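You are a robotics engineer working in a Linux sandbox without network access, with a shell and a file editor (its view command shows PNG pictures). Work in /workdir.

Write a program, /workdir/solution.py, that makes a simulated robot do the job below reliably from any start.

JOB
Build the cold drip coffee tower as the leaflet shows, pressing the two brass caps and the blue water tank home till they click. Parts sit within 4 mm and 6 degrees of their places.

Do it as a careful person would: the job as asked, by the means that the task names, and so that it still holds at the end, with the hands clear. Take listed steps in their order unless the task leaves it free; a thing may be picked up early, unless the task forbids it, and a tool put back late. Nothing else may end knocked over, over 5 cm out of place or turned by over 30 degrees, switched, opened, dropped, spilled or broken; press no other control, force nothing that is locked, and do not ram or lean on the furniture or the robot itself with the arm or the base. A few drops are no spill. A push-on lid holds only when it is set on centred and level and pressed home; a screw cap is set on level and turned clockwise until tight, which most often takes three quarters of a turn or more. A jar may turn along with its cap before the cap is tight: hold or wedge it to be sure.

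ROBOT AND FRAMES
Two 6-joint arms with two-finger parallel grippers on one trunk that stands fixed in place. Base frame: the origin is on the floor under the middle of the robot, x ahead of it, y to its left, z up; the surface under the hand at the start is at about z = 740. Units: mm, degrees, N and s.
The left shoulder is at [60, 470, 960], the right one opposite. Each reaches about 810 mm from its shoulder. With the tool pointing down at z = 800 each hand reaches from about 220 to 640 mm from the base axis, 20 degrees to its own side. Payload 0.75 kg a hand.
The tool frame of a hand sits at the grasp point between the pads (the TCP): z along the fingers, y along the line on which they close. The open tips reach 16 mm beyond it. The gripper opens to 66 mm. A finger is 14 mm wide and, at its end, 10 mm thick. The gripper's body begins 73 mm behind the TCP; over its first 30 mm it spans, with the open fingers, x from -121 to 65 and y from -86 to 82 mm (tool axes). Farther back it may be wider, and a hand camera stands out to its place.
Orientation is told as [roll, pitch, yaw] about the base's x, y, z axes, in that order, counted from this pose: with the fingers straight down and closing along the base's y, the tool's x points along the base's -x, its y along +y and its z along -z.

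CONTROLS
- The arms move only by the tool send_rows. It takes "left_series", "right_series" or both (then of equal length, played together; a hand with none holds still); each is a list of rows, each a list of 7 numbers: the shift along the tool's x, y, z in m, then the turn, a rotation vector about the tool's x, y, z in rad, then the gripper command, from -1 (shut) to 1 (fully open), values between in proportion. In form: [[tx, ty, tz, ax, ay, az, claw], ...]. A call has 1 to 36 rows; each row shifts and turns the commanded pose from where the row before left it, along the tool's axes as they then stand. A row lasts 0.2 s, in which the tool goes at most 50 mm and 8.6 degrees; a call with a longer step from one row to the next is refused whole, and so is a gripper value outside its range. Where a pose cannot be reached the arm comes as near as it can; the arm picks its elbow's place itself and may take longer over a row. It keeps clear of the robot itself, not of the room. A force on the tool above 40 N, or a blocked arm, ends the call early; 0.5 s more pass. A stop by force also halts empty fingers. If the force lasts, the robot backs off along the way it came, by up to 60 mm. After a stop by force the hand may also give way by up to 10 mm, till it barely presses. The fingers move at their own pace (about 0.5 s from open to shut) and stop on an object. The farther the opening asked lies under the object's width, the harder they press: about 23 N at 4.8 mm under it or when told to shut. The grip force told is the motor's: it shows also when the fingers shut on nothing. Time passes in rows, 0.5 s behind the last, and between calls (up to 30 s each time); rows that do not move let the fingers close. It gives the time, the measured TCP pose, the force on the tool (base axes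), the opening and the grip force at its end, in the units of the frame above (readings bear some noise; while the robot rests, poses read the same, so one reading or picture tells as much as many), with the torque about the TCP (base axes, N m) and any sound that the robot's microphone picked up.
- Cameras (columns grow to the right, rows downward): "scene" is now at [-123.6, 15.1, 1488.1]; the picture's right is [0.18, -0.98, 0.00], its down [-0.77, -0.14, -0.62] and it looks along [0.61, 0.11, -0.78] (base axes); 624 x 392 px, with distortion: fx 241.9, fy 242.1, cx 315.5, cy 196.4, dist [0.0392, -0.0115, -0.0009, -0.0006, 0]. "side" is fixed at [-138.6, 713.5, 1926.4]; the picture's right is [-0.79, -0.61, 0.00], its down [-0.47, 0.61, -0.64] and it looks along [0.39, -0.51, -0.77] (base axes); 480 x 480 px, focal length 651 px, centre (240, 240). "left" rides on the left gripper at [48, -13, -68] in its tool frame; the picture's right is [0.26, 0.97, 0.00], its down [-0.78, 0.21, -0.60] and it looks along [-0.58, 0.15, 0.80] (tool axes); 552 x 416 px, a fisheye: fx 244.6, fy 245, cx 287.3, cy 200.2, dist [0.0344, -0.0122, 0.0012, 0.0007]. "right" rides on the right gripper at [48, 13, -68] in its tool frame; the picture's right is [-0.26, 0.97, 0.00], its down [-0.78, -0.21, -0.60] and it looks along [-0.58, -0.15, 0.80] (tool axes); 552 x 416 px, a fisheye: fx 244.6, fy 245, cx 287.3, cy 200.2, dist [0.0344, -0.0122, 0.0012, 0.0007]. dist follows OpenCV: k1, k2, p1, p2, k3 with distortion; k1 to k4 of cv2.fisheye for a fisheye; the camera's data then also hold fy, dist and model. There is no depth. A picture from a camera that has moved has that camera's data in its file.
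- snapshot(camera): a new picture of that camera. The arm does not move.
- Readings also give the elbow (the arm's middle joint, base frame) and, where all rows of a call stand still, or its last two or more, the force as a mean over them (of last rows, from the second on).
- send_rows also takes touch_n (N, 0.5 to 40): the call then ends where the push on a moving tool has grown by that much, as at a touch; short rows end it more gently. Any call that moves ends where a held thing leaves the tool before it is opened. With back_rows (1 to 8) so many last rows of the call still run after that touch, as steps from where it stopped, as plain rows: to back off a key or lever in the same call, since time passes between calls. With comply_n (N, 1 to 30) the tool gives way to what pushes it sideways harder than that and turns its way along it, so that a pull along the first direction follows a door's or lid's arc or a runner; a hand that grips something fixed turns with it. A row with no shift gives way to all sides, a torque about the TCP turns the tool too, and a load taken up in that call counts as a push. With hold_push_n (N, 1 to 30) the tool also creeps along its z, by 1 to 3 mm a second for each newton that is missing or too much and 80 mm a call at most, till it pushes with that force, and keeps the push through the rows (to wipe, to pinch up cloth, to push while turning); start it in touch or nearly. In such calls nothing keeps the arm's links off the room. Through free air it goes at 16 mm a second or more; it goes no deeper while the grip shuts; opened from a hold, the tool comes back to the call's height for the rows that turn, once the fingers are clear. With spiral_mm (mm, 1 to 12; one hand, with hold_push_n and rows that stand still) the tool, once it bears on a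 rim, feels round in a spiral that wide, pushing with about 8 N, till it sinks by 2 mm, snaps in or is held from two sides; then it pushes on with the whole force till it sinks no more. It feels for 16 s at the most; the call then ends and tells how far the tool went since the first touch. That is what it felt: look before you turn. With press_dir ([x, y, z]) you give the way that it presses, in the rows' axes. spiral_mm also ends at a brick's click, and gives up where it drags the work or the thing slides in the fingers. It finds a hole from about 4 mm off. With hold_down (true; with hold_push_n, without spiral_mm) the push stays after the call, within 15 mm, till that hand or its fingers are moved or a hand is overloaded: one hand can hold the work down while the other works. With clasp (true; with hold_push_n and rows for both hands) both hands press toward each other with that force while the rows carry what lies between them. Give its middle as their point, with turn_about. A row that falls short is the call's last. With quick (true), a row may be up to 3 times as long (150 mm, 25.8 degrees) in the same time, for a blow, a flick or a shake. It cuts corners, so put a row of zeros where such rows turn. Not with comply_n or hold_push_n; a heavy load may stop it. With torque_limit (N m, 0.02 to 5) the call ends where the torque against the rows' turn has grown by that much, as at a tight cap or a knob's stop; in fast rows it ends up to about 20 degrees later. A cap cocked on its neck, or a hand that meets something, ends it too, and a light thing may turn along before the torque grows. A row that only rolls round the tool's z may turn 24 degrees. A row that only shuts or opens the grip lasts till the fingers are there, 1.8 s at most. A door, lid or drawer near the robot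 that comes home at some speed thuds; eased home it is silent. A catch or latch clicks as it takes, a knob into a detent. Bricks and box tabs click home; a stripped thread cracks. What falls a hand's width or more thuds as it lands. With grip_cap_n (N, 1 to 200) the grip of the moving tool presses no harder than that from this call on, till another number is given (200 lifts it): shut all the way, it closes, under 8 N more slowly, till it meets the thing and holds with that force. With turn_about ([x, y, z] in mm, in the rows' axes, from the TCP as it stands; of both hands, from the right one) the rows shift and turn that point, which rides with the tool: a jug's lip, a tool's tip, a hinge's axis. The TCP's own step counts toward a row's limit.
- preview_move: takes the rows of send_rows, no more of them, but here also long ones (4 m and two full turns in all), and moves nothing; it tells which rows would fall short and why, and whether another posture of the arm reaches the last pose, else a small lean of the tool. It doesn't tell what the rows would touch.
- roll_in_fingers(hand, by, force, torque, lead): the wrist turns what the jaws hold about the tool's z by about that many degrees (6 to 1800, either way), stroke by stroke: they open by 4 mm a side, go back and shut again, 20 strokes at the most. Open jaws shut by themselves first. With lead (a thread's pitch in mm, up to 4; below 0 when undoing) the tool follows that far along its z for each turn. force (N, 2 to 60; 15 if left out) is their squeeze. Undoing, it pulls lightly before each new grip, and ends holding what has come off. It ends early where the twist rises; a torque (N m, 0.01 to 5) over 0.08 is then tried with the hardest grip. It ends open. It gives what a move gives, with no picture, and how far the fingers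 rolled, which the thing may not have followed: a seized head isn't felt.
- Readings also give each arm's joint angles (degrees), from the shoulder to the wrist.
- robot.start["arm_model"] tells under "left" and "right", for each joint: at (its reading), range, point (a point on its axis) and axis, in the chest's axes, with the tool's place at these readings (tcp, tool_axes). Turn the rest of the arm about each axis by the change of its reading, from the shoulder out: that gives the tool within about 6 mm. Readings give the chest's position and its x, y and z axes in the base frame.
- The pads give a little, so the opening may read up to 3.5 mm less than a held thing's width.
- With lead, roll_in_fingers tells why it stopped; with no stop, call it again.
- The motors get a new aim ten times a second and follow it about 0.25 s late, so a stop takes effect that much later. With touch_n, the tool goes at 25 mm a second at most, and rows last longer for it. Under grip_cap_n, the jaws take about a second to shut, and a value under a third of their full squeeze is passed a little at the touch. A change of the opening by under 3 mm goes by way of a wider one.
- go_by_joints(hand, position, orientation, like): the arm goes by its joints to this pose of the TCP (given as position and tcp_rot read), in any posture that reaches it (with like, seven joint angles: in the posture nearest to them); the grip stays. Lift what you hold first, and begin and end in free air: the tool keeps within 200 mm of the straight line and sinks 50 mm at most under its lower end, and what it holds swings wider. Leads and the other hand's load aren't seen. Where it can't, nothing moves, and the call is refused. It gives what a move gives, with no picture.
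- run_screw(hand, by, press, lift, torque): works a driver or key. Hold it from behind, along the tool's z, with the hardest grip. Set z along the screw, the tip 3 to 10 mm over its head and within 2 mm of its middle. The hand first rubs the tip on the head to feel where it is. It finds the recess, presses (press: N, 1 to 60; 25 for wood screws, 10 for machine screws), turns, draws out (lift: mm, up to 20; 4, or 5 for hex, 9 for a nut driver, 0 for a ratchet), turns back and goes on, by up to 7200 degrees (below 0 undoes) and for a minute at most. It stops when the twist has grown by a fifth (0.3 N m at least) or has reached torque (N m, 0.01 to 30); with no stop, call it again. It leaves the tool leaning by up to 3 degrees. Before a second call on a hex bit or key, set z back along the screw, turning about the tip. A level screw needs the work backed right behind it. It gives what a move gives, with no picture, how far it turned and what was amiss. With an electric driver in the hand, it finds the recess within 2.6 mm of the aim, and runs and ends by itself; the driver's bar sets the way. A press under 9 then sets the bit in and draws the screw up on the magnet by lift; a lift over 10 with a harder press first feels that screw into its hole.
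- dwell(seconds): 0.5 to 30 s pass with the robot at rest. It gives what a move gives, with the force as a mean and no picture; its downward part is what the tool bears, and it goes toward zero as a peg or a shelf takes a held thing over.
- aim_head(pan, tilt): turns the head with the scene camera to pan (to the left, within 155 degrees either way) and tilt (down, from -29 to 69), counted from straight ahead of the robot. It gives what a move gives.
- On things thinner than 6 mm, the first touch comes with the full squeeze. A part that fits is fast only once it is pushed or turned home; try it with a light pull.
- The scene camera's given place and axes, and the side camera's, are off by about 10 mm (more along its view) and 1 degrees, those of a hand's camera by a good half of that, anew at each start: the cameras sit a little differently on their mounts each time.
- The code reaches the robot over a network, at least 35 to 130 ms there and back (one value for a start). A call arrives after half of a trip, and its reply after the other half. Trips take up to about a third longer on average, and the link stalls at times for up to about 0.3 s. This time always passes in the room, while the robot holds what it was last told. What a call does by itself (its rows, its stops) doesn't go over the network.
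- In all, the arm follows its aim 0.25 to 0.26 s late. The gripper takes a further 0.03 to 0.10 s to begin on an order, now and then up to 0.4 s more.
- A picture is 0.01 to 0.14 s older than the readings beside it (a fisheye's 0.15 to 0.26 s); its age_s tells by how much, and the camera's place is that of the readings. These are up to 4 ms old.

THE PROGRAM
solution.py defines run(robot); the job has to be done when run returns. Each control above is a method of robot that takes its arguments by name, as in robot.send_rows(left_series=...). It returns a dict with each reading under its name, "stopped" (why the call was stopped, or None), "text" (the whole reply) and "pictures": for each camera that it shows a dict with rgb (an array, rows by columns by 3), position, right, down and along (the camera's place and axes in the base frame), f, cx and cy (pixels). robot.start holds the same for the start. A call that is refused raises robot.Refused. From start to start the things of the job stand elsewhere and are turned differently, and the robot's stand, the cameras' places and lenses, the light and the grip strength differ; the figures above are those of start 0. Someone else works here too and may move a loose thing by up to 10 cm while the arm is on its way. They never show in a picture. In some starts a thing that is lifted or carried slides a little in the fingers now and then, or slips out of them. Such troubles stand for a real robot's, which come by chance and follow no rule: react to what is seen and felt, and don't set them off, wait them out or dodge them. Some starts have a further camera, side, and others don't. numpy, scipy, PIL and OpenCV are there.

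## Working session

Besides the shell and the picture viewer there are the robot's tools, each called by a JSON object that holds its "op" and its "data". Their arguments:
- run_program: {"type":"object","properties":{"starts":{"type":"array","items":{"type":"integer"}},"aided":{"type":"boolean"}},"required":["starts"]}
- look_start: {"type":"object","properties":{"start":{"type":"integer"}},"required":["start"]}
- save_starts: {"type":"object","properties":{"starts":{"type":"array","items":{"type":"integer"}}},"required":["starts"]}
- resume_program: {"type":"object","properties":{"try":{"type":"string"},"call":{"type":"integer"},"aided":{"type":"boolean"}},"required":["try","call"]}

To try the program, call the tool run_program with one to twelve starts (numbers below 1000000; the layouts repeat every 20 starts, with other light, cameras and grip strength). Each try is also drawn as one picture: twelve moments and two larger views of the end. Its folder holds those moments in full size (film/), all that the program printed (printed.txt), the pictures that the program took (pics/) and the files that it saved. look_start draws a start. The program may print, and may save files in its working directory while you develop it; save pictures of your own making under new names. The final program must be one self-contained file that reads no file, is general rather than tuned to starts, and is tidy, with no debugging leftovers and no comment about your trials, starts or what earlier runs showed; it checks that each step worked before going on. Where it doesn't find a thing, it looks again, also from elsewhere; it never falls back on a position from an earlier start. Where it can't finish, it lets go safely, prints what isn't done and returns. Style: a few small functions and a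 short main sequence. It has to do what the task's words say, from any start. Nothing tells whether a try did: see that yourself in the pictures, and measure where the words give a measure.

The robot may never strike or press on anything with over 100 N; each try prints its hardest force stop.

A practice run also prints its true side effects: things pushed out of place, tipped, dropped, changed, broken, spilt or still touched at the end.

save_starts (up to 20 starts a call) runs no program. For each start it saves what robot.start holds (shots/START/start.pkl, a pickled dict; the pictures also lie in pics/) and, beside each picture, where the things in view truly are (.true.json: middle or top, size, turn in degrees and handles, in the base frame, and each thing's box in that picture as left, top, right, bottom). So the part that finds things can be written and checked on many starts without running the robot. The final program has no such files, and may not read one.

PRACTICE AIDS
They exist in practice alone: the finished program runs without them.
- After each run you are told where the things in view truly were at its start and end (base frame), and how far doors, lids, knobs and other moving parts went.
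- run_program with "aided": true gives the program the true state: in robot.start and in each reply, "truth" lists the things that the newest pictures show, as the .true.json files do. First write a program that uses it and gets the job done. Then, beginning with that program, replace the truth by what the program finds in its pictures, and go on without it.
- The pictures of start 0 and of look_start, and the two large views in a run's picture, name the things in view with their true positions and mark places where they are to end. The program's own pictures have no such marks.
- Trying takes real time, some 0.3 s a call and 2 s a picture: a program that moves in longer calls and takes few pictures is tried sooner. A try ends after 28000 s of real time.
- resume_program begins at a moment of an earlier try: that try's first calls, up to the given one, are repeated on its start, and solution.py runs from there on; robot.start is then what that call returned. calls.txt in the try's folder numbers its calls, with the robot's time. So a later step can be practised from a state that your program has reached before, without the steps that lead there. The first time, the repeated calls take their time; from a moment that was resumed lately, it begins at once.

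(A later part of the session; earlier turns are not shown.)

View /workdir/v/a.png

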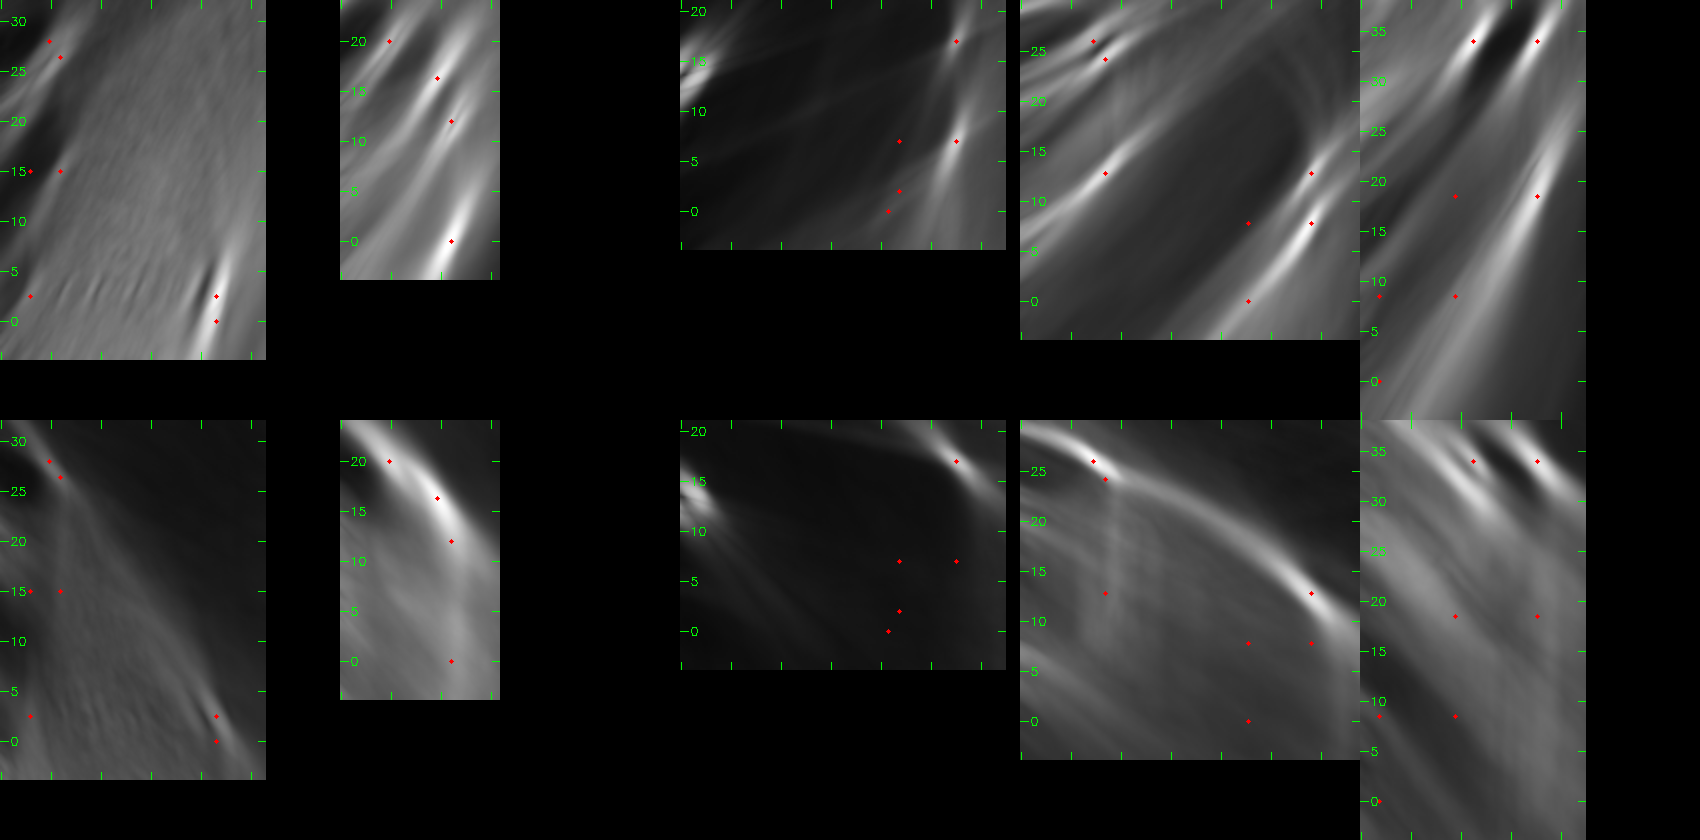

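```bash
cd /workdir; wc -l src/*.py; cat src/00_head.py src/05_belief.py
```

```text
   93 src/00_head.py
   60 src/05_belief.py
  105 src/08_shapes.py
  208 src/10_arm.py
  105 src/15_kinds.py
  172 src/20_picture.py
  160 src/25_find.py
  196 src/30_plan.py
  202 src/40_bench.py
  277 src/50_job.py
 1578 total
"""Builds the cold drip coffee tower with two camera-guided arms.

Lengths are in mm and angles in radians, unless a name says degrees. Poses are 4 x 4 matrices.
"""
import re
from contextlib import suppress
from dataclasses import dataclass
from functools import cache, cached_property, lru_cache
from itertools import product

import cv2
import numpy as np
from numpy.linalg import norm
from scipy.spatial import ConvexHull
from scipy.spatial.transform import Rotation

DEG = np.pi / 180
TABLE = 740.0
UP = np.array([0.0, 0.0, 1.0])
RANDOM = np.random.default_rng(0)


class Trouble(Exception):
    """A step did not work."""


# ---------------------------------------------------------------- poses

def still(shape):
    return np.zeros(shape + (4, 4)) + np.eye(4)


def turn(axis, angle):
    """Pose(s) turned about the x, y or z axis (0, 1, 2)."""
    pose, i, j = still(np.shape(angle)), (axis + 1) % 3, (axis + 2) % 3
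    pose[..., i, i] = pose[..., j, j] = np.cos(angle)
    pose[..., j, i] = np.sin(angle)
    pose[..., i, j] = -pose[..., j, i]
    return pose


def shift(x, y, z):
    """Shifted pose(s)."""
    pose = still(np.broadcast(x, y, z).shape)
    pose[..., 0, 3], pose[..., 1, 3], pose[..., 2, 3] = x, y, z
    return pose


def twist(step):
    """The pose for a shift and a rotation vector."""
    pose = shift(*step[:3])
    pose[:3, :3] = cv2.Rodrigues(np.array(step[3:6], float))[0]
    return pose


def untwist(pose):
    return np.r_[pose[:3, 3], Rotation.from_matrix(pose[:3, :3]).as_rotvec()]


def adjoint(pose):
    """Carries a small twist from a pose's own axes to its parent's."""
    axes = pose[:3, :3]
    return np.block([[axes, np.cross(pose[:3, 3], axes.T).T], [np.zeros((3, 3)), axes]])


def inverse(pose):
    return np.linalg.inv(pose)


def apply(pose, points):
    """One point, or rows of points, moved by pose(s)."""
    if np.ndim(points) == 1:
        return pose[..., :3, :3] @ points + pose[..., :3, 3]
    return (pose[..., :3, :3] @ np.swapaxes(points, -1, -2) + pose[..., :3, 3:]).swapaxes(-1, -2)


def yaw_of(pose):
    return np.arctan2(pose[1, 0], pose[0, 0])


def lean_of(pose):
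    return np.arccos(np.clip(pose[2, 2], -1, 1))


def spread(mm, degrees):
    """Standard deviations of a twist, each given as one number or three."""
    return np.r_[np.broadcast_to(mm, 3), np.broadcast_to(degrees, 3) * DEG]


TOOL_DOWN = turn(1, np.pi)
SMALL_TWISTS = np.array([twist(step) for step in 1e-4 * np.eye(7, 6)])


# ---------------------------------------------------------------- what is known, and how well

class Belief:
    """A Kalman filter over the errors of all poses and of the arms' calibration, six numbers for each."""

    def __init__(self, room=44):
        self.nudges, self.cov = [], np.zeros((6 * room, 6 * room))

    def add(self, nudge, deviations):
        """Takes on six numbers; nudge(step) corrects them."""
        slot = slice(6 * len(self.nudges), 6 * len(self.nudges) + 6)
        self.nudges.append(nudge)
        self.fade(slot, 0, np.diag(deviations))
        return slot

    def fade(self, slot, keep, doubt):
        """Keeps a share of what is known of these numbers, and adds fresh doubt (a covariance's root)."""
        self.cov[slot] *= keep
        self.cov[:, slot] *= keep
        self.cov[slot, slot] += doubt @ doubt.T

    def fuse(self, slopes, information, pull):
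        """Takes in a measurement of slopes @ errors, in information form."""
        cross = self.cov @ slopes.T
        gain = cross @ inverse(np.eye(6) + information @ slopes @ cross)
        self.cov -= gain @ information @ cross.T
        self.cov = (self.cov + self.cov.T) / 2
        for nudge, step in zip(self.nudges, (gain @ pull).reshape(-1, 6)):
            nudge(step)


class Node:
    """An uncertain pose, told from its parent's (or from the base frame)."""

    def __init__(self, belief, parent=None, local=np.eye(4), deviations=np.zeros(6)):
        self.belief, self.parent, self.local = belief, parent, local
        self.slot = belief.add(self.nudge, deviations)

    def nudge(self, step):
        self.local = self.local @ twist(step)

    def pose(self):
        return self.parent.pose() @ self.local if self.parent else self.local

    def slopes(self):
        """This pose's twist, in the base frame, for each of the belief's numbers."""
        slopes = self.parent.slopes() if self.parent else np.zeros((6, len(self.belief.cov)))
        slopes[:, self.slot] += adjoint(self.pose())
        return slopes

    def put(self, parent, pose):
        """Starts afresh at a pose in the base frame, riding on parent."""
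        self.parent, self.local = parent, inverse(parent.pose()) @ pose if parent else pose
        self.belief.fade(self.slot, 0, np.zeros((6, 6)))

    def loosen(self, deviations, about=None):
        """Adds doubt, told in the axes of a pose (if none: in level axes at the thing's own place)."""
        pose = self.pose()
        about = shift(*pose[:3, 3]) if about is None else about
        self.belief.fade(self.slot, 1, adjoint(inverse(pose) @ about) * deviations)
```

```bash
cd /workdir; cat src/50_job.py
```

```text
# ---------------------------------------------------------------- building the tower

# The leaflet's order: the part, its foot's height above the table, what it rests on, and how far along the base.
STEPS = [(BEAKER, 20, BASE, 0), (DARK_POST, 20, BASE, 72), (DARK_POST, 20, BASE, -72), (DARK_SHELF, 112, DARK_POST, 0),
         (FUNNEL, 103, DARK_SHELF, 0), (FILTER, 126, FUNNEL, 0), (DISH, 156, FUNNEL, 0),
         (PALE_POST, 121, DARK_POST, 72), (PALE_POST, 121, DARK_POST, -72), (PALE_SHELF, 201, PALE_POST, 0),
         (CAP, 210, PALE_POST, 72), (CAP, 210, PALE_POST, -72), (NOZZLE, 191, PALE_SHELF, 0), (TANK, 215, NOZZLE, 0),
         (LID, 280, TANK, 0)]


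class Site:
    """A part's place in the tower, on one support or across two, as they are now believed to stand."""

    def __init__(self, bench, kind, height, under, along):
        self.height, self.along, self.drop = height, along, 10 if kind is FILTER else 0
        self.supports = [thing for thing in bench.things if thing.kind is under and thing.placed
                         and along * (inverse(bench.base.pose()) @ thing.pose())[0, 3] > -100]

    def pose(self):
        points = [apply(thing.pose(), [0 if thing.kind.round else self.along, 0, TABLE + self.height - thing.pose()[2, 3]])
                  for thing in self.supports]
        return shift(*np.mean(points, 0)) @ turn(2, np.arctan2(*(points[-1] - points[0])[1::-1]))


def around(bench, thing):
    """What the hand must keep clear of while it handles a thing; it may reach into the funnel with the filter."""
    return bench.obstacles(thing, *[other for other in bench.things if thing.kind is FILTER and other.kind is FUNNEL and other.placed])


def has_hold(arm, kind):
    return arm.grip == 0 and abs(arm.opening + 1 - kind.width) < 3.5


def make_sure(bench, arm, thing):
    """Looks for a thing that lies loose; it counts as lost if it isn't plainly there."""
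    thing.waver(1)
    fit = bench.look(arm, thing)
    if not fit.good:
        thing.lost = True
        raise Trouble("it is not where it was")


def take(bench, thing, carry):
    arm, kind = carry.arm, thing.kind
    bench.park(bench.other(arm))
    arm.grip, grasp = room_for(kind), thing.pose() @ carry.grip
    bench.travel(arm, raised(kind, grasp), grasp)
    planned = grasp
    for _ in range(5):
        make_sure(bench, arm, thing)
        grasp = thing.pose() @ carry.grip
        miss = untwist(inverse(arm.hand.pose()) @ raised(kind, grasp))
        if norm((grasp - planned)[:3, 3]) > 12:
            raise Trouble("it has moved")
        if abs(miss[1]) < 1 and norm(miss[:3]) < 2.5 and norm(miss[3:]) < 1.2 * DEG:
            break
        arm.poise(raised(kind, grasp), grasp)
    for _ in range(4):
        arm.follow(arm.line(grasp, 6))
        bench.look(arm, thing)
        grasp = thing.pose() @ carry.grip
        miss = norm((grasp - arm.hand.pose())[:3, 3])
        if not 3 < miss < 9:
            break
    if miss > 5:
        raise Trouble("the hand did not come down on it")
    arm.set_grip(0)
    if not has_hold(arm, kind):
        raise Trouble("the fingers did not get hold of it")
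    thing.grasp(arm)
    arm.follow(arm.line(raised(kind, arm.hand.pose()), 6))
    bench.look(arm, thing)


class Setting:
    """Sets a held thing into a site or on a spot, lets go of it and checks that it sits there."""

    def __init__(self, bench, thing, goal):
        self.bench, self.thing, self.kind, self.goal = bench, thing, thing.kind, goal
        self.arm = next(arm for arm in bench.arms if thing.parent is arm.hand)
        self.watcher, self.spin = bench.other(self.arm), np.eye(4)
        costs = visit_costs(self.arm, self.kind, self.place() @ spins(self.kind) @ inverse(thing.local), around(bench, thing))
        if not np.isfinite(costs.min()):
            raise Trouble("the hand has no room there")
        self.spin = spins(self.kind)[costs.argmin()]

    def place(self):
        return shift(0, 0, self.goal.drop) @ self.goal.pose() @ self.spin

    def hand(self, height):
        return shift(0, 0, height) @ self.place() @ inverse(self.thing.local)

    def off(self):
        """The thing's pose, told from its place."""
        return inverse(self.place()) @ self.thing.pose()

    def sight(self, slack=0.4):
        if not has_hold(self.arm, self.kind):
            raise Trouble("it has slipped out")
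        self.thing.waver(slack)
        for arm in (self.arm, self.watcher):
            self.bench.look(arm, self.thing)

    def misfit(self):
        """By how much the thing would miss the mouth of its place, if it went straight down."""
        ends = np.outer([1, -1], [0 if self.kind.round else 72, 0, 0])
        return norm((apply(self.off(), ends) - ends)[:, :2], axis=1).max() + max(lean_of(self.off()) / DEG - 1, 0)

    def line_up(self):
        hover = self.kind.entry + 5
        for _ in range(4):
            for _ in range(3):
                self.arm.poise(self.hand(hover), self.hand(0))
                if self.misfit() < 0.7:
                    break
            self.sight()
            if self.misfit() < 0.9:
                return

    def lower(self, height):
        self.arm.follow(self.arm.line(shift(0, 0, height - self.off()[2, 3]) @ self.arm.hand.pose(), 2.5))

    def enter(self):
        """Tries the thing gently in the mouth of its place, and lines it up anew till it goes in."""
        for _ in range(5):
            self.line_up()
            self.lower(max(self.kind.entry - 8, -2))
            self.sight()
            if self.off()[2, 3] < self.kind.entry - 3.5:
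                return
            self.lower(self.kind.entry + 10)
        raise Trouble("it does not go in")

    def press(self):
        """Presses a little harder each time, till the click."""
        for _ in range(9):
            if self.bench.link.sounds[-1:] == ["snap"]:
                return
            self.arm.send(self.arm.lean_on(-3 * UP))
        raise Trouble("it does not click")

    def let_go(self):
        bench, arm, thing = self.bench, self.arm, self.thing
        arm.relax()
        arm.set_grip(room_for(self.kind))
        thing.rest(bench.base if self.goal.supports else None, shift(0, 0, -self.goal.drop - self.off()[2, 3]) @ thing.pose(), 1.5)
        arm.follow(arm.line(raised(self.kind, arm.hand.pose()), 6))

    def check(self):
        bench, thing = self.bench, self.thing
        fits = [bench.look(arm, thing) for arm in (self.arm, self.watcher)]
        if not any(fit.good for fit in fits):
            thing.lost = True
            raise Trouble("it did not stay there")
        if self.misfit() > 7 or abs(self.off()[2, 3] + self.goal.drop) > 3 + 0.3 * self.kind.entry:
            raise Trouble("it does not sit right")
        if self.goal.supports:
            thing.rest(bench.base, self.goal.pose() @ self.spin, 0.7)
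            thing.placed = True

    def run(self):
        bench, arm, thing, kind = self.bench, self.arm, self.thing, self.kind
        for support in self.goal.supports:
            support.shake(0.4 * (support is not bench.base))
        bench.travel(arm, self.hand(kind.entry + 25), self.hand(0))
        with suppress(Trouble):
            bench.watch(self.watcher, thing, self.place(), 130, [arm.camera.pose()[:3, 3]],
                        [(PALM, self.hand(0)), (PALM, raised(kind, self.hand(0)))])
        self.sight(1)
        bench.link.sounds.clear()
        self.enter()
        self.lower(-3)
        if kind in (CAP, TANK) and self.goal.supports:
            self.press()
        self.sight(0.8)
        self.let_go()
        self.check()


def put_aside(bench, thing):
    for spot in free_spots(bench.arms, thing.kind, bench.table, bench.obstacles(thing)):
        try:
            setting = Setting(bench, thing, spot)
        except Trouble:
            continue
        return setting.run()
    raise Trouble("there is nowhere to put it down")


def recover(bench, thing, arm):
    """After a mishap: gets the hand clear and empty, and the thing found."""
    if not (thing.parent is arm.hand and has_hold(arm, thing.kind)):
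        arm.set_grip(max(room_for(thing.kind), arm.grip))
        if thing.parent is arm.hand:
            thing.put(None, shift(*thing.pose()[:2, 3], TABLE))
            thing.lost = True
    with suppress(Trouble):
        arm.follow(arm.line(raised(thing.kind, arm.hand.pose()), 6))
    if thing.parent is arm.hand:
        bench.look(arm, thing)
        put_aside(bench, thing)
    if thing.lost:
        bench.search(thing)


def bring(bench, things, plan):
    """Carries one of some like things as plan(thing) says, starting over after each mishap. Returns the thing and the carry."""
    mishap = None
    for _ in range(7):
        try:
            if mishap:
                recover(bench, thing, carry.arm)
            thing, carry = min(((thing, plan(thing)) for thing in things), key=lambda pair: pair[1].cost)
            if not carry.arm:
                break
            take(bench, thing, carry)
            Setting(bench, thing, carry.goal).run()
            return thing
        except Trouble as trouble:
            mishap = trouble
            print(f"{thing.kind.name}: {mishap}")
    raise Trouble(f"the {things[0].kind.name} could not be brought to its place")


def fit_part(bench, kind, site):
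    def plan(thing):
        direct = plan_carry(bench.arms, kind, thing.pose(), site, around(bench, thing))
        if direct.cost < 14:
            return direct
        relay = plan_relay(bench.arms, kind, thing.pose(), site, bench.table, around(bench, thing))
        relay.cost += 10
        return min(direct, relay, key=lambda carry: carry.cost)

    things = [thing for thing in bench.things if thing.kind is kind and not thing.placed]
    for _ in range(4):
        things = [bring(bench, things, plan)]
        if things[0].placed:
            return
    raise Trouble(f"the {kind.name} could not be brought to its place")


def make_room(bench):
    """Moves aside each part that the tower will have put out of the hands' reach by the time it is needed."""
    for thing in bench.things:
        heights = [height for kind, height, _, _ in STEPS[4:] if kind is thing.kind]
        if not heights or norm((thing.pose() - bench.base.pose())[:2, 3]) > 200:
            continue
        later = bench.obstacles(thing) + [(slab(180, 56, 20, heights[0] + 20), bench.base.pose())]
        holds = grips(thing.kind, apply(thing.pose(), [0, 0, thing.kind.pinch])[2] - TABLE)[0]
        if min(carry_costs(arm, thing.kind, thing.pose(), holds, later)[0].min() for arm in bench.arms) > 14:
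            bring(bench, [thing], lambda thing: min(
                (plan_carry(bench.arms, thing.kind, thing.pose(), spot, bench.obstacles(thing))
                 for spot in free_spots(bench.arms, thing.kind, bench.table, later)), key=lambda carry: carry.cost, default=Carry(np.inf)))


def leave(bench):
    """Puts down whatever is still held, and takes both hands clear."""
    for arm in bench.arms:
        for thing in bench.held(arm):
            with suppress(Trouble):
                recover(bench, thing, arm)
    for arm in bench.arms * 2:
        with suppress(Trouble):
            bench.park(arm)


def run(robot):
    bench, steps = Bench(robot), list(STEPS)
    try:
        bench.survey()
        make_room(bench)
        while steps:
            fit_part(bench, steps[0][0], Site(bench, *steps[0]))
            steps.pop(0)
    except Trouble as trouble:
        print(f"Not done: {', '.join(step[0].name for step in steps)} ({trouble}).")
    leave(bench)
```

```bash
cd /workdir; cat src/10_arm.py src/15_kinds.py
```

```text
# ---------------------------------------------------------------- arms

UPPER_ARM, UPPER_BEND, FOREARM, HAND = np.hypot(300, 60), np.arctan2(60, 300), 300.0, 199.75
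LOWEST = np.array([-170, -98, 22, -172, 4, -172]) * DEG
HIGHEST = np.array([170, 70, 172, 172, 122, 172]) * DEG
OPEN = 66.0
BACKLASH = np.array([0.17, 0.12, 0.17, 0.0, 0.10, 0.18]) * DEG
FRICTION = np.array([0.17, 1.15, 0.35, 0.25, 0.3, 0.25]) * DEG
DROOP = np.array([0.0, 0.28, 0.13, 0.3, 0.3, 0.0]) * DEG  # of the motors, for each 100 mm of lever
RUN_UP = np.array([0.5, 0.6, 0.7, 1.0, 1.0, 1.0]) * DEG
STIFFNESS = np.array([60, 110, 150, 10, 37, 10])  # N m for a radian
WANDER = spread(1.5, 0.25)  # what the calibration leaves unexplained


class Link:
    """Calls the robot's controls, passes the readings on to the arms and keeps the sounds that the replies tell of."""

    def __init__(self, robot):
        self.robot, self.start, self.arms, self.sounds = robot, robot.start, [], []

    def call(self, control, **arguments):
        try:
            reply = getattr(self.robot, control)(**arguments)
        except self.robot.Refused as refusal:
            raise Trouble(f"a move was refused: {refusal}") from None
        self.sounds += re.findall(r"snap|pop", " ".join(re.findall(r"heard:.*", reply["text"])))
        for arm in self.arms:
            arm.note(reply)
        return reply


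class Arm:
    """One arm: its geometry, where it truly is, and moves that allow for its joints' friction and play."""

    def __init__(self, link, name, belief):
        self.link, self.name, self.belief = link, name, belief
        side = 1 if name == "right" else -1
        self.signs = np.array([side, 1, 1, side, 1, side])
        self.shoulder = np.add(link.start["chest position"], link.start["arm_model"][name]["point"][1])
        self.offset = np.zeros(6)       # true joint angles less their readings
        self.sag = np.zeros(6)          # how the links bend, for each 100 mm of lever
        self.ways = np.ones(6)          # which way each joint moved last
        self.trim = np.zeros((2, 6))    # learnt part of the command's lead, going down and going up
        self.offset_slot = belief.add(self.offset.__iadd__, np.array([2.2, 1.5, 1.5, 3.5, 2.2, 3.5]) * DEG)
        self.sag_slot = belief.add(self.sag.__iadd__, np.array([0, 0.15, 0.15, 0.2, 0.2, 0]) * DEG)
        self.hand = Node(belief, self, deviations=WANDER)
        self.grip, self.read = OPEN, np.zeros(6)
        self.note(link.start)
        self.command = self.read.copy()
        view = link.start["pictures"][name]
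        self.picture = Picture(view)
        camera = shift(*view["position"])
        camera[:3, :3] = Rotation.from_matrix(np.c_[view["right"], view["down"], view["along"]]).as_matrix()
        self.camera = Node(belief, self.hand, inverse(self.tool(self.read)) @ camera, spread(4, 0.7))

    def frames(self, q):
        """Poses of the shoulder, elbow, wrist and tool for joint angles (..., 6)."""
        q = np.moveaxis(np.asarray(q), -1, 0)
        shoulder = shift(*self.shoulder) @ turn(2, q[0]) @ turn(1, q[1])
        elbow = shoulder @ shift(60, 0, 300) @ turn(1, q[2] - np.pi / 2)
        wrist = elbow @ shift(FOREARM, 0, 0) @ turn(0, q[3]) @ turn(1, q[4])
        return shoulder, elbow, wrist, wrist @ turn(0, q[5]) @ shift(HAND, 0, 0) @ turn(1, np.pi / 2)

    def tool(self, q):
        return self.frames(q)[3]

    def jacobian(self, q):
        """Tool motion, in the tool's own axes, for each joint."""
        step = inverse(self.tool(q)) @ self.tool(q + 1e-5 * np.eye(6))
        return np.c_[step[:, :3, 3], step[:, 2, 1], step[:, 0, 2], step[:, 1, 0]].T / 1e-5

    def solve(self, hand):
        """True joint angles for hand pose(s), elbow up and wrist bent down; NaN where out of reach."""
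        tool = hand @ inverse(self.hand.local)
        to = tool[..., :3, 3] - HAND * tool[..., :3, 2] - self.shoulder
        span = norm(to, axis=-1)
        with np.errstate(invalid="ignore"):
            bend = np.arccos((span ** 2 - UPPER_ARM ** 2 - FOREARM ** 2) / (2 * UPPER_ARM * FOREARM))
        lean = np.arccos(to[..., 2] / span) - np.arctan2(FOREARM * np.sin(bend), UPPER_ARM + FOREARM * np.cos(bend))
        waist = np.arctan2(to[..., 1], to[..., 0])
        w = turn(1, np.pi / 2 - lean - bend) @ turn(2, -waist) @ tool @ turn(1, -np.pi / 2)
        roll, spin = np.arctan2(w[..., 1, 0], -w[..., 2, 0]), np.arctan2(w[..., 0, 1], w[..., 0, 2])
        pitch = np.arccos(np.clip(w[..., 0, 0], -1, 1))
        q = np.stack([waist, lean - UPPER_BEND, bend + UPPER_BEND, roll, pitch, spin], -1)
        return np.where(((q - self.offset > LOWEST) & (q - self.offset < HIGHEST)).all(-1, keepdims=True), q, np.nan)

    def levers(self, q):
        """The lever of the hand's weight about each joint, in units of 100 mm."""
        heights = (self.tool(q + 1e-5 * np.eye(7, 6)) @ [0, 0, -110, 1])[:, 2]
        return (heights[:6] - heights[6]) / 1e-3

    def bend(self, q):
        """True joint angles less their readings, play aside."""
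        return self.offset - self.sag * self.levers(q)

    @property
    def q(self):
        return self.read + self.bend(self.read) - self.ways * BACKLASH

    def pose(self):
        return self.tool(self.q)

    def jaws(self):
        return [(fingers(self.opening), self.hand.pose())]

    def body(self):
        """The shapes of the hand and the forearm, with their poses."""
        return [(fingers(self.opening) + PALM, self.hand.pose()), (TUBE, self.frames(self.q)[1] @ turn(1, np.pi / 2))]

    def slopes(self):
        slopes = np.zeros((6, len(self.belief.cov)))
        slopes[:, self.offset_slot] = adjoint(self.pose()) @ self.jacobian(self.q)
        slopes[:, self.sag_slot] = -slopes[:, self.offset_slot] * self.levers(self.read)
        return slopes

    def note(self, reply):
        """Takes in the readings of a reply."""
        name = self.name
        q = np.radians(reply[name + "_joint angles"])[[0, 1, 3, 4, 5, 6]] * self.signs
        told = shift(*reply[name + "_position"])
        told[:3, :3] = Rotation.from_euler("xyz", reply[name + "_tcp_rot"], degrees=True).as_matrix()
        weight = np.array([1 / 200] * 3 + [1] * 3)
        jacobian, miss = self.jacobian(q) * weight[:, None], untwist(inverse(self.tool(q)) @ told @ TOOL_DOWN) * weight
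        q = q + np.linalg.solve(jacobian.T @ jacobian + np.eye(6), jacobian.T @ miss)
        moved = norm(q - self.read) / DEG
        keep = np.exp(-(moved / 60) ** 2 - min(moved, 3) / 150)
        self.hand.local = twist(keep * untwist(self.hand.local))
        self.belief.fade(self.hand.slot, keep, np.diag(np.sqrt(1 - keep ** 2) * WANDER))
        self.read, self.opening, self.force = q, reply[name + "_opening"], np.array(reply[name + "_force"])

    def reading(self, q, ways):
        """What the joints read when they have come to these true angles, moving those ways."""
        return q - self.bend(q - self.offset) + ways * BACKLASH

    def aim(self, q, ways):
        """The command that brings the joints to these true angles, moving those ways."""
        read = self.reading(q, ways)
        return read + DROOP * self.levers(read) + ways * FRICTION + (1 - ways) / 2 * self.trim[0] + (1 + ways) / 2 * self.trim[1]

    def anchor(self):
        """Gives the motors a known aim close to where they stand."""
        self.command = np.clip(self.read + DROOP * self.levers(self.read), LOWEST, HIGHEST)
        pose, like = self.tool(self.command), np.degrees(self.command * self.signs)
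        self.link.call("go_by_joints", hand=self.name, position=pose[:3, 3].tolist(), like=np.insert(like, 2, 0).tolist(),
                       orientation=Rotation.from_matrix((pose @ TOOL_DOWN)[:3, :3]).as_euler("xyz", degrees=True).tolist())

    def send(self, commands):
        """Plays commanded joint angles as rows."""
        rows = []
        for command in commands:
            poses = self.tool(np.linspace(self.command, command, 11))
            steps = np.array([untwist(step) for step in inverse(poses[:-1]) @ poses[1:]])
            count = int(max(norm(steps[:, :3], axis=1).max() / 4.2, norm(steps[:, 3:], axis=1).max() / (0.75 * DEG))) + 1
            poses = self.tool(np.linspace(self.command, command, count + 1))
            rows += [[*(untwist(inverse(a) @ b) * [1e-3, 1e-3, 1e-3, 1, 1, 1]), 2 * self.grip / OPEN - 1]
                     for a, b in zip(poses, poses[1:])]
            self.command = command
        for first in range(0, len(rows), 36):
            reply = self.link.call("send_rows", **{self.name + "_series": rows[first:first + 36]})
            if reply["stopped"] or "out of reach" in reply["text"]:
                self.anchor()
                raise Trouble(reply["stopped"] or "the hand fell short")

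    def follow(self, path):
        """Moves through true joint angles, one a row, leading each joint by its friction."""
        here, commands = self.q, []
        for q in path:
            moving = np.abs(q - here) > 0.04 * DEG
            ways = np.where(moving, np.sign(q - here), self.ways)
            if (ways != self.ways)[1:3].any():
                commands.append(self.aim(here, 0.9 * ways + 0.1 * self.ways))
            here, self.ways = np.where(moving, q, here), ways
            commands.append(self.aim(here, ways))
        self.send(commands)

    def line(self, goal, step):
        """Joint angles along the straight line from the hand to a pose."""
        start = self.hand.pose()
        whole = untwist(inverse(start) @ goal)
        count = int(max(norm(whole[:3]), 100 * norm(whole[3:])) / step) + 1
        path = self.solve(np.array([start @ twist(whole * (k + 1) / count) for k in range(count)]))
        if np.isnan(path).any():
            raise Trouble("the way is out of reach")
        return path

    def poise(self, pose, onward, path=()):
        """Comes to a pose with every joint already moving the way that it must go on."""
        q, further = self.solve(pose), self.solve(onward)
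        if np.isnan(q + further).any():
            raise Trouble("the place is out of reach")
        ways = np.where(np.abs(further - q) > 0.15 * DEG, np.sign(further - q), self.ways)
        back = q - ways * RUN_UP
        self.follow([*path, back, back, (back + q) / 2, q, q])
        miss = np.clip(self.reading(q, ways) - self.read, -DEG / 2, DEG / 2)
        self.trim[(ways > 0).astype(int), np.arange(6)] += 0.5 * miss

    def relax(self):
        """Takes the push off whatever the hand touches."""
        self.send([self.read + DROOP * self.levers(self.read)])

    def set_grip(self, opening):
        self.grip = opening
        self.send([self.command])

    def lean_on(self, force, rows=4):
        """Commands that raise the push at the hand, by a force in the base frame, without moving it aside."""
        torques = self.jacobian(self.q)[:3].T @ self.pose()[:3, :3].T @ force / 1000
        return list(np.linspace(self.command, self.command + torques / STIFFNESS, rows + 1)[1:])
# ---------------------------------------------------------------- the things on the table

@lru_cache(8)
def fingers(opening):
    """Both fingers, in the tool's axes."""
    shape = Shape()
    for side in (1, -1):
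        tip, waist, knuckle, root = (
            [(x, side * (opening / 2 + y), z) for x, y in ((far, inner), (near, inner), (near, outer), (far, outer))]
            for far, near, inner, outer, z in ((-3, 7, 0, 1.6, 16), (-14, 13.4, 3.15, 15.9, -16),
                                               (-20, 24, 4.5, 23, -33), (-33, 24, 6, 30, -72)))
        edges = ((tip[0], tip[1]), *list(zip(tip, waist))[:3])
        shape += Shape((Hull(tip + waist), Hull(waist + knuckle + root)), edges)
    return shape


PALM = (block((-25, 25), (-86, 86), (-107, -73)) + block((25, 66), (-35, 35), (-102, -66))
        + block((-125, -25), (-30, 30), (-140, -95)) + lathe((38, -235), (38, -107)))
TUBE = lathe((38, 0), (38, 330))


def hand_skin():
    """Points on the hand, and by how much of the opening each moves along y."""
    finger = [[(x, y, z) for x in xs for y in ys] for xs, ys, z in (
        ((-6, 8), (0, 8), 16), ((-14, 14), (2, 16), -16), ((-20, 24), (4, 23), -33), ((-33, 24), (6, 30), -72))]
    finger = np.vstack([Hull(low + high).skin(step) for low, high, step in zip(finger, finger[1:], (6, 9, 11))])
    body = np.vstack([hull.skin(14) for hull in PALM.hulls])
    return np.vstack([finger, finger * [1, -1, 1], body]), np.repeat([0.5, -0.5, 0], [len(finger), len(finger), len(body)])


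HAND_SKIN, HAND_SPREAD = hand_skin()
FOREARM_SKIN = apply(turn(1, np.pi / 2), TUBE.hulls[0].skin(30))


@dataclass(eq=False)
class Kind:
    """A kind of thing: how it looks, and how it is handled."""
    name: str
    shape: Shape
    tint: tuple             # logs of red to green, blue to green and green, against the table's; and their spread
    width: float = 0        # between the fingers
    pinch: float = 0        # height of the grip
    depth: float = 8        # how far the fingertips pass that height
    entry: float = 0        # how deep it goes into its place
    tilts: tuple = (0, 70)  # of the hand from the thing's axis, in degrees
    lifts: tuple = (0,)     # heights above the table at which it may be found
    round: bool = True
    clear: bool = False

    def __post_init__(self):
        self.corners = self.shape.corners
        self.height, self.size = self.corners[:, 2].max(), int(np.ptp(self.corners, axis=0).max())
        self.middle = (self.corners.min(0) + self.corners.max(0)) / 2
        self.faint = 0.22 if self.clear else 0.32  # the least edge support for taking it as found


def shelf(hole):
    return slab(180, 56, 0, 9) + rings((5.5, 9), x=72) + rings((5.5, 9), x=-72) + rings((hole, 9))


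def marks(radius, *heights):
    return rings(*((radius + 0.1, z + side) for z in heights for side in (-0.6, 0.6)))


DARK = ((0.28, -0.18, -0.8), (0.06, 0.08, 0.22))
PALE = ((0.14, -0.28, 0.0), (0.04, 0.06, 0.17))
BRASS = ((0.23, -0.72, -0.18), (0.06, 0.17, 0.35))
WHITE = ((0.0, -0.01, 0.38), (0.03, 0.03, 0.13))
STEEL = ((0.0, 0.02, 0.0), (0.03, 0.03, 0.5))
GLASS = ((-0.01, 0.01, 0.06), (0.03, 0.03, 0.15))
AMBER = ((0.17, -0.16, -0.1), (0.06, 0.08, 0.15))
BLUE = ((-0.14, 0.11, 0.0), (0.05, 0.04, 0.15))
PRINT = ((0.03, -0.04, 0.15), (0.06, 0.08, 0.35))

PIN = ((4.4, 20), (4.4, 37.7))
BASE = Kind("base", slab(200, 110, 4, 8.5) + slab(194.6, 104.6, 8.5, 20) + lathe(*PIN, x=72) + lathe(*PIN, x=-72)
            + lathe((34, 20), (34, 26.6)) + rings((30.1, 26.6)), DARK, lifts=(4,), round=False)
BEAKER = Kind("beaker", lathe((28, 0), (28, 70)) + rings((25.7, 70)) + marks(28, 25, 45, 65.1), GLASS, 56, 52, 10, 7, clear=True)
DARK_POST = Kind("dark post", lathe((10.4, 0), (10.4, 92), (4.6, 92), (4.6, 117), (3.3, 119)), DARK,
                 21, 70, 12, 18, (0, 85), (0, 12))
PALE_POST = Kind("pale post", lathe((10.4, 0), (10.4, 80), (4.6, 80), (4.6, 89), (3.45, 89), (3.45, 98.5), (2.1, 100)), PALE,
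                 21, 60, 12, 18, (0, 85), (0, 12))
DARK_SHELF = Kind("dark shelf", shelf(18.5), DARK, 56, 4.5, 7, 27, lifts=(0, 14), round=False)
PALE_SHELF = Kind("pale shelf", shelf(10.5), PALE, 56, 4.5, 7, 20, lifts=(0, 14), round=False)
FUNNEL = Kind("funnel", lathe((15.8, 0), (17.7, 2.6), (17.7, 18), (26, 18), (26, 60)) + rings((22.6, 60)), AMBER,
              52, 45, 10, 18, clear=True)
FILTER = Kind("filter", lathe((21.5, 0), (21.5, 2.5), (2.9, 2.5), (2.9, 15), (5.9, 15), (5.9, 26.4), (4.8, 28)), STEEL,
              12, 24, 4, 28, (0, 30))
DISH = Kind("dish", lathe((20.7, 0), (21.8, 2), (21.8, 7), (27.5, 7), (27.5, 17)), WHITE, 55, 13, 6, 7)
CAP = Kind("cap", lathe((11, 0), (11, 12), (9.6, 16.3), (4.8, 20)), BRASS, 22, 9, 5, 11)
NOZZLE = Kind("nozzle", lathe((1.8, 0), (1.8, 8.5), (9.4, 8.5), (9.4, 18.5), (17.6, 18.5), (17.6, 34)) + rings((11.2, 34)), BRASS,
              36, 28, 6, 10)
TANK = Kind("tank", lathe((9, 0), (9, 11.5), (24.5, 11.5), (29, 19), (29, 72)) + rings((26.4, 72)) + marks(29, 36.2, 56.2), BLUE,
            58, 50, 10, 12, clear=True)
LID = Kind("lid", lathe((22.7, 0), (22.7, 7.8), (29, 7.8), (29, 12.8), (8.4, 12.8), (8.4, 24.2), (7.2, 26)), DARK, 17.5, 21, 5, 8)
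EASEL = prism([(-214, 0, 0), (214, 0, 0), (214, 143, 260), (-214, 143, 260)], [(-214, 160, 0), (214, 160, 0), (214, 150, 260), (-214, 150, 260)])
LEAFLET = Kind("leaflet", Shape(EASEL.hulls, EASEL.edges[:4]), PRINT, round=False)
STAND = Kind("stand", slab(171, 60, 0, 22.5), WHITE, round=False)
RACK = Kind("rack", slab(230, 50, 0, 12), WHITE, round=False)
RAILS = Kind("rails", block((-52, -38), (-86, 86), (0, 14)) + block((38, 52), (-86, 86), (0, 14)) + slab(76, 14, 0, 9),
             ((0.19, -0.27, -0.3), (0.05, 0.07, 0.25)), round=False)

FIXTURES = [LEAFLET, STAND, RACK, RAILS]
PARTS = [LEAFLET, DARK_SHELF, PALE_SHELF, RAILS, STAND, DARK_POST, DARK_POST, PALE_POST, PALE_POST, RACK,
         DISH, LID, NOZZLE, CAP, CAP, FUNNEL, TANK, FILTER, BEAKER]
```

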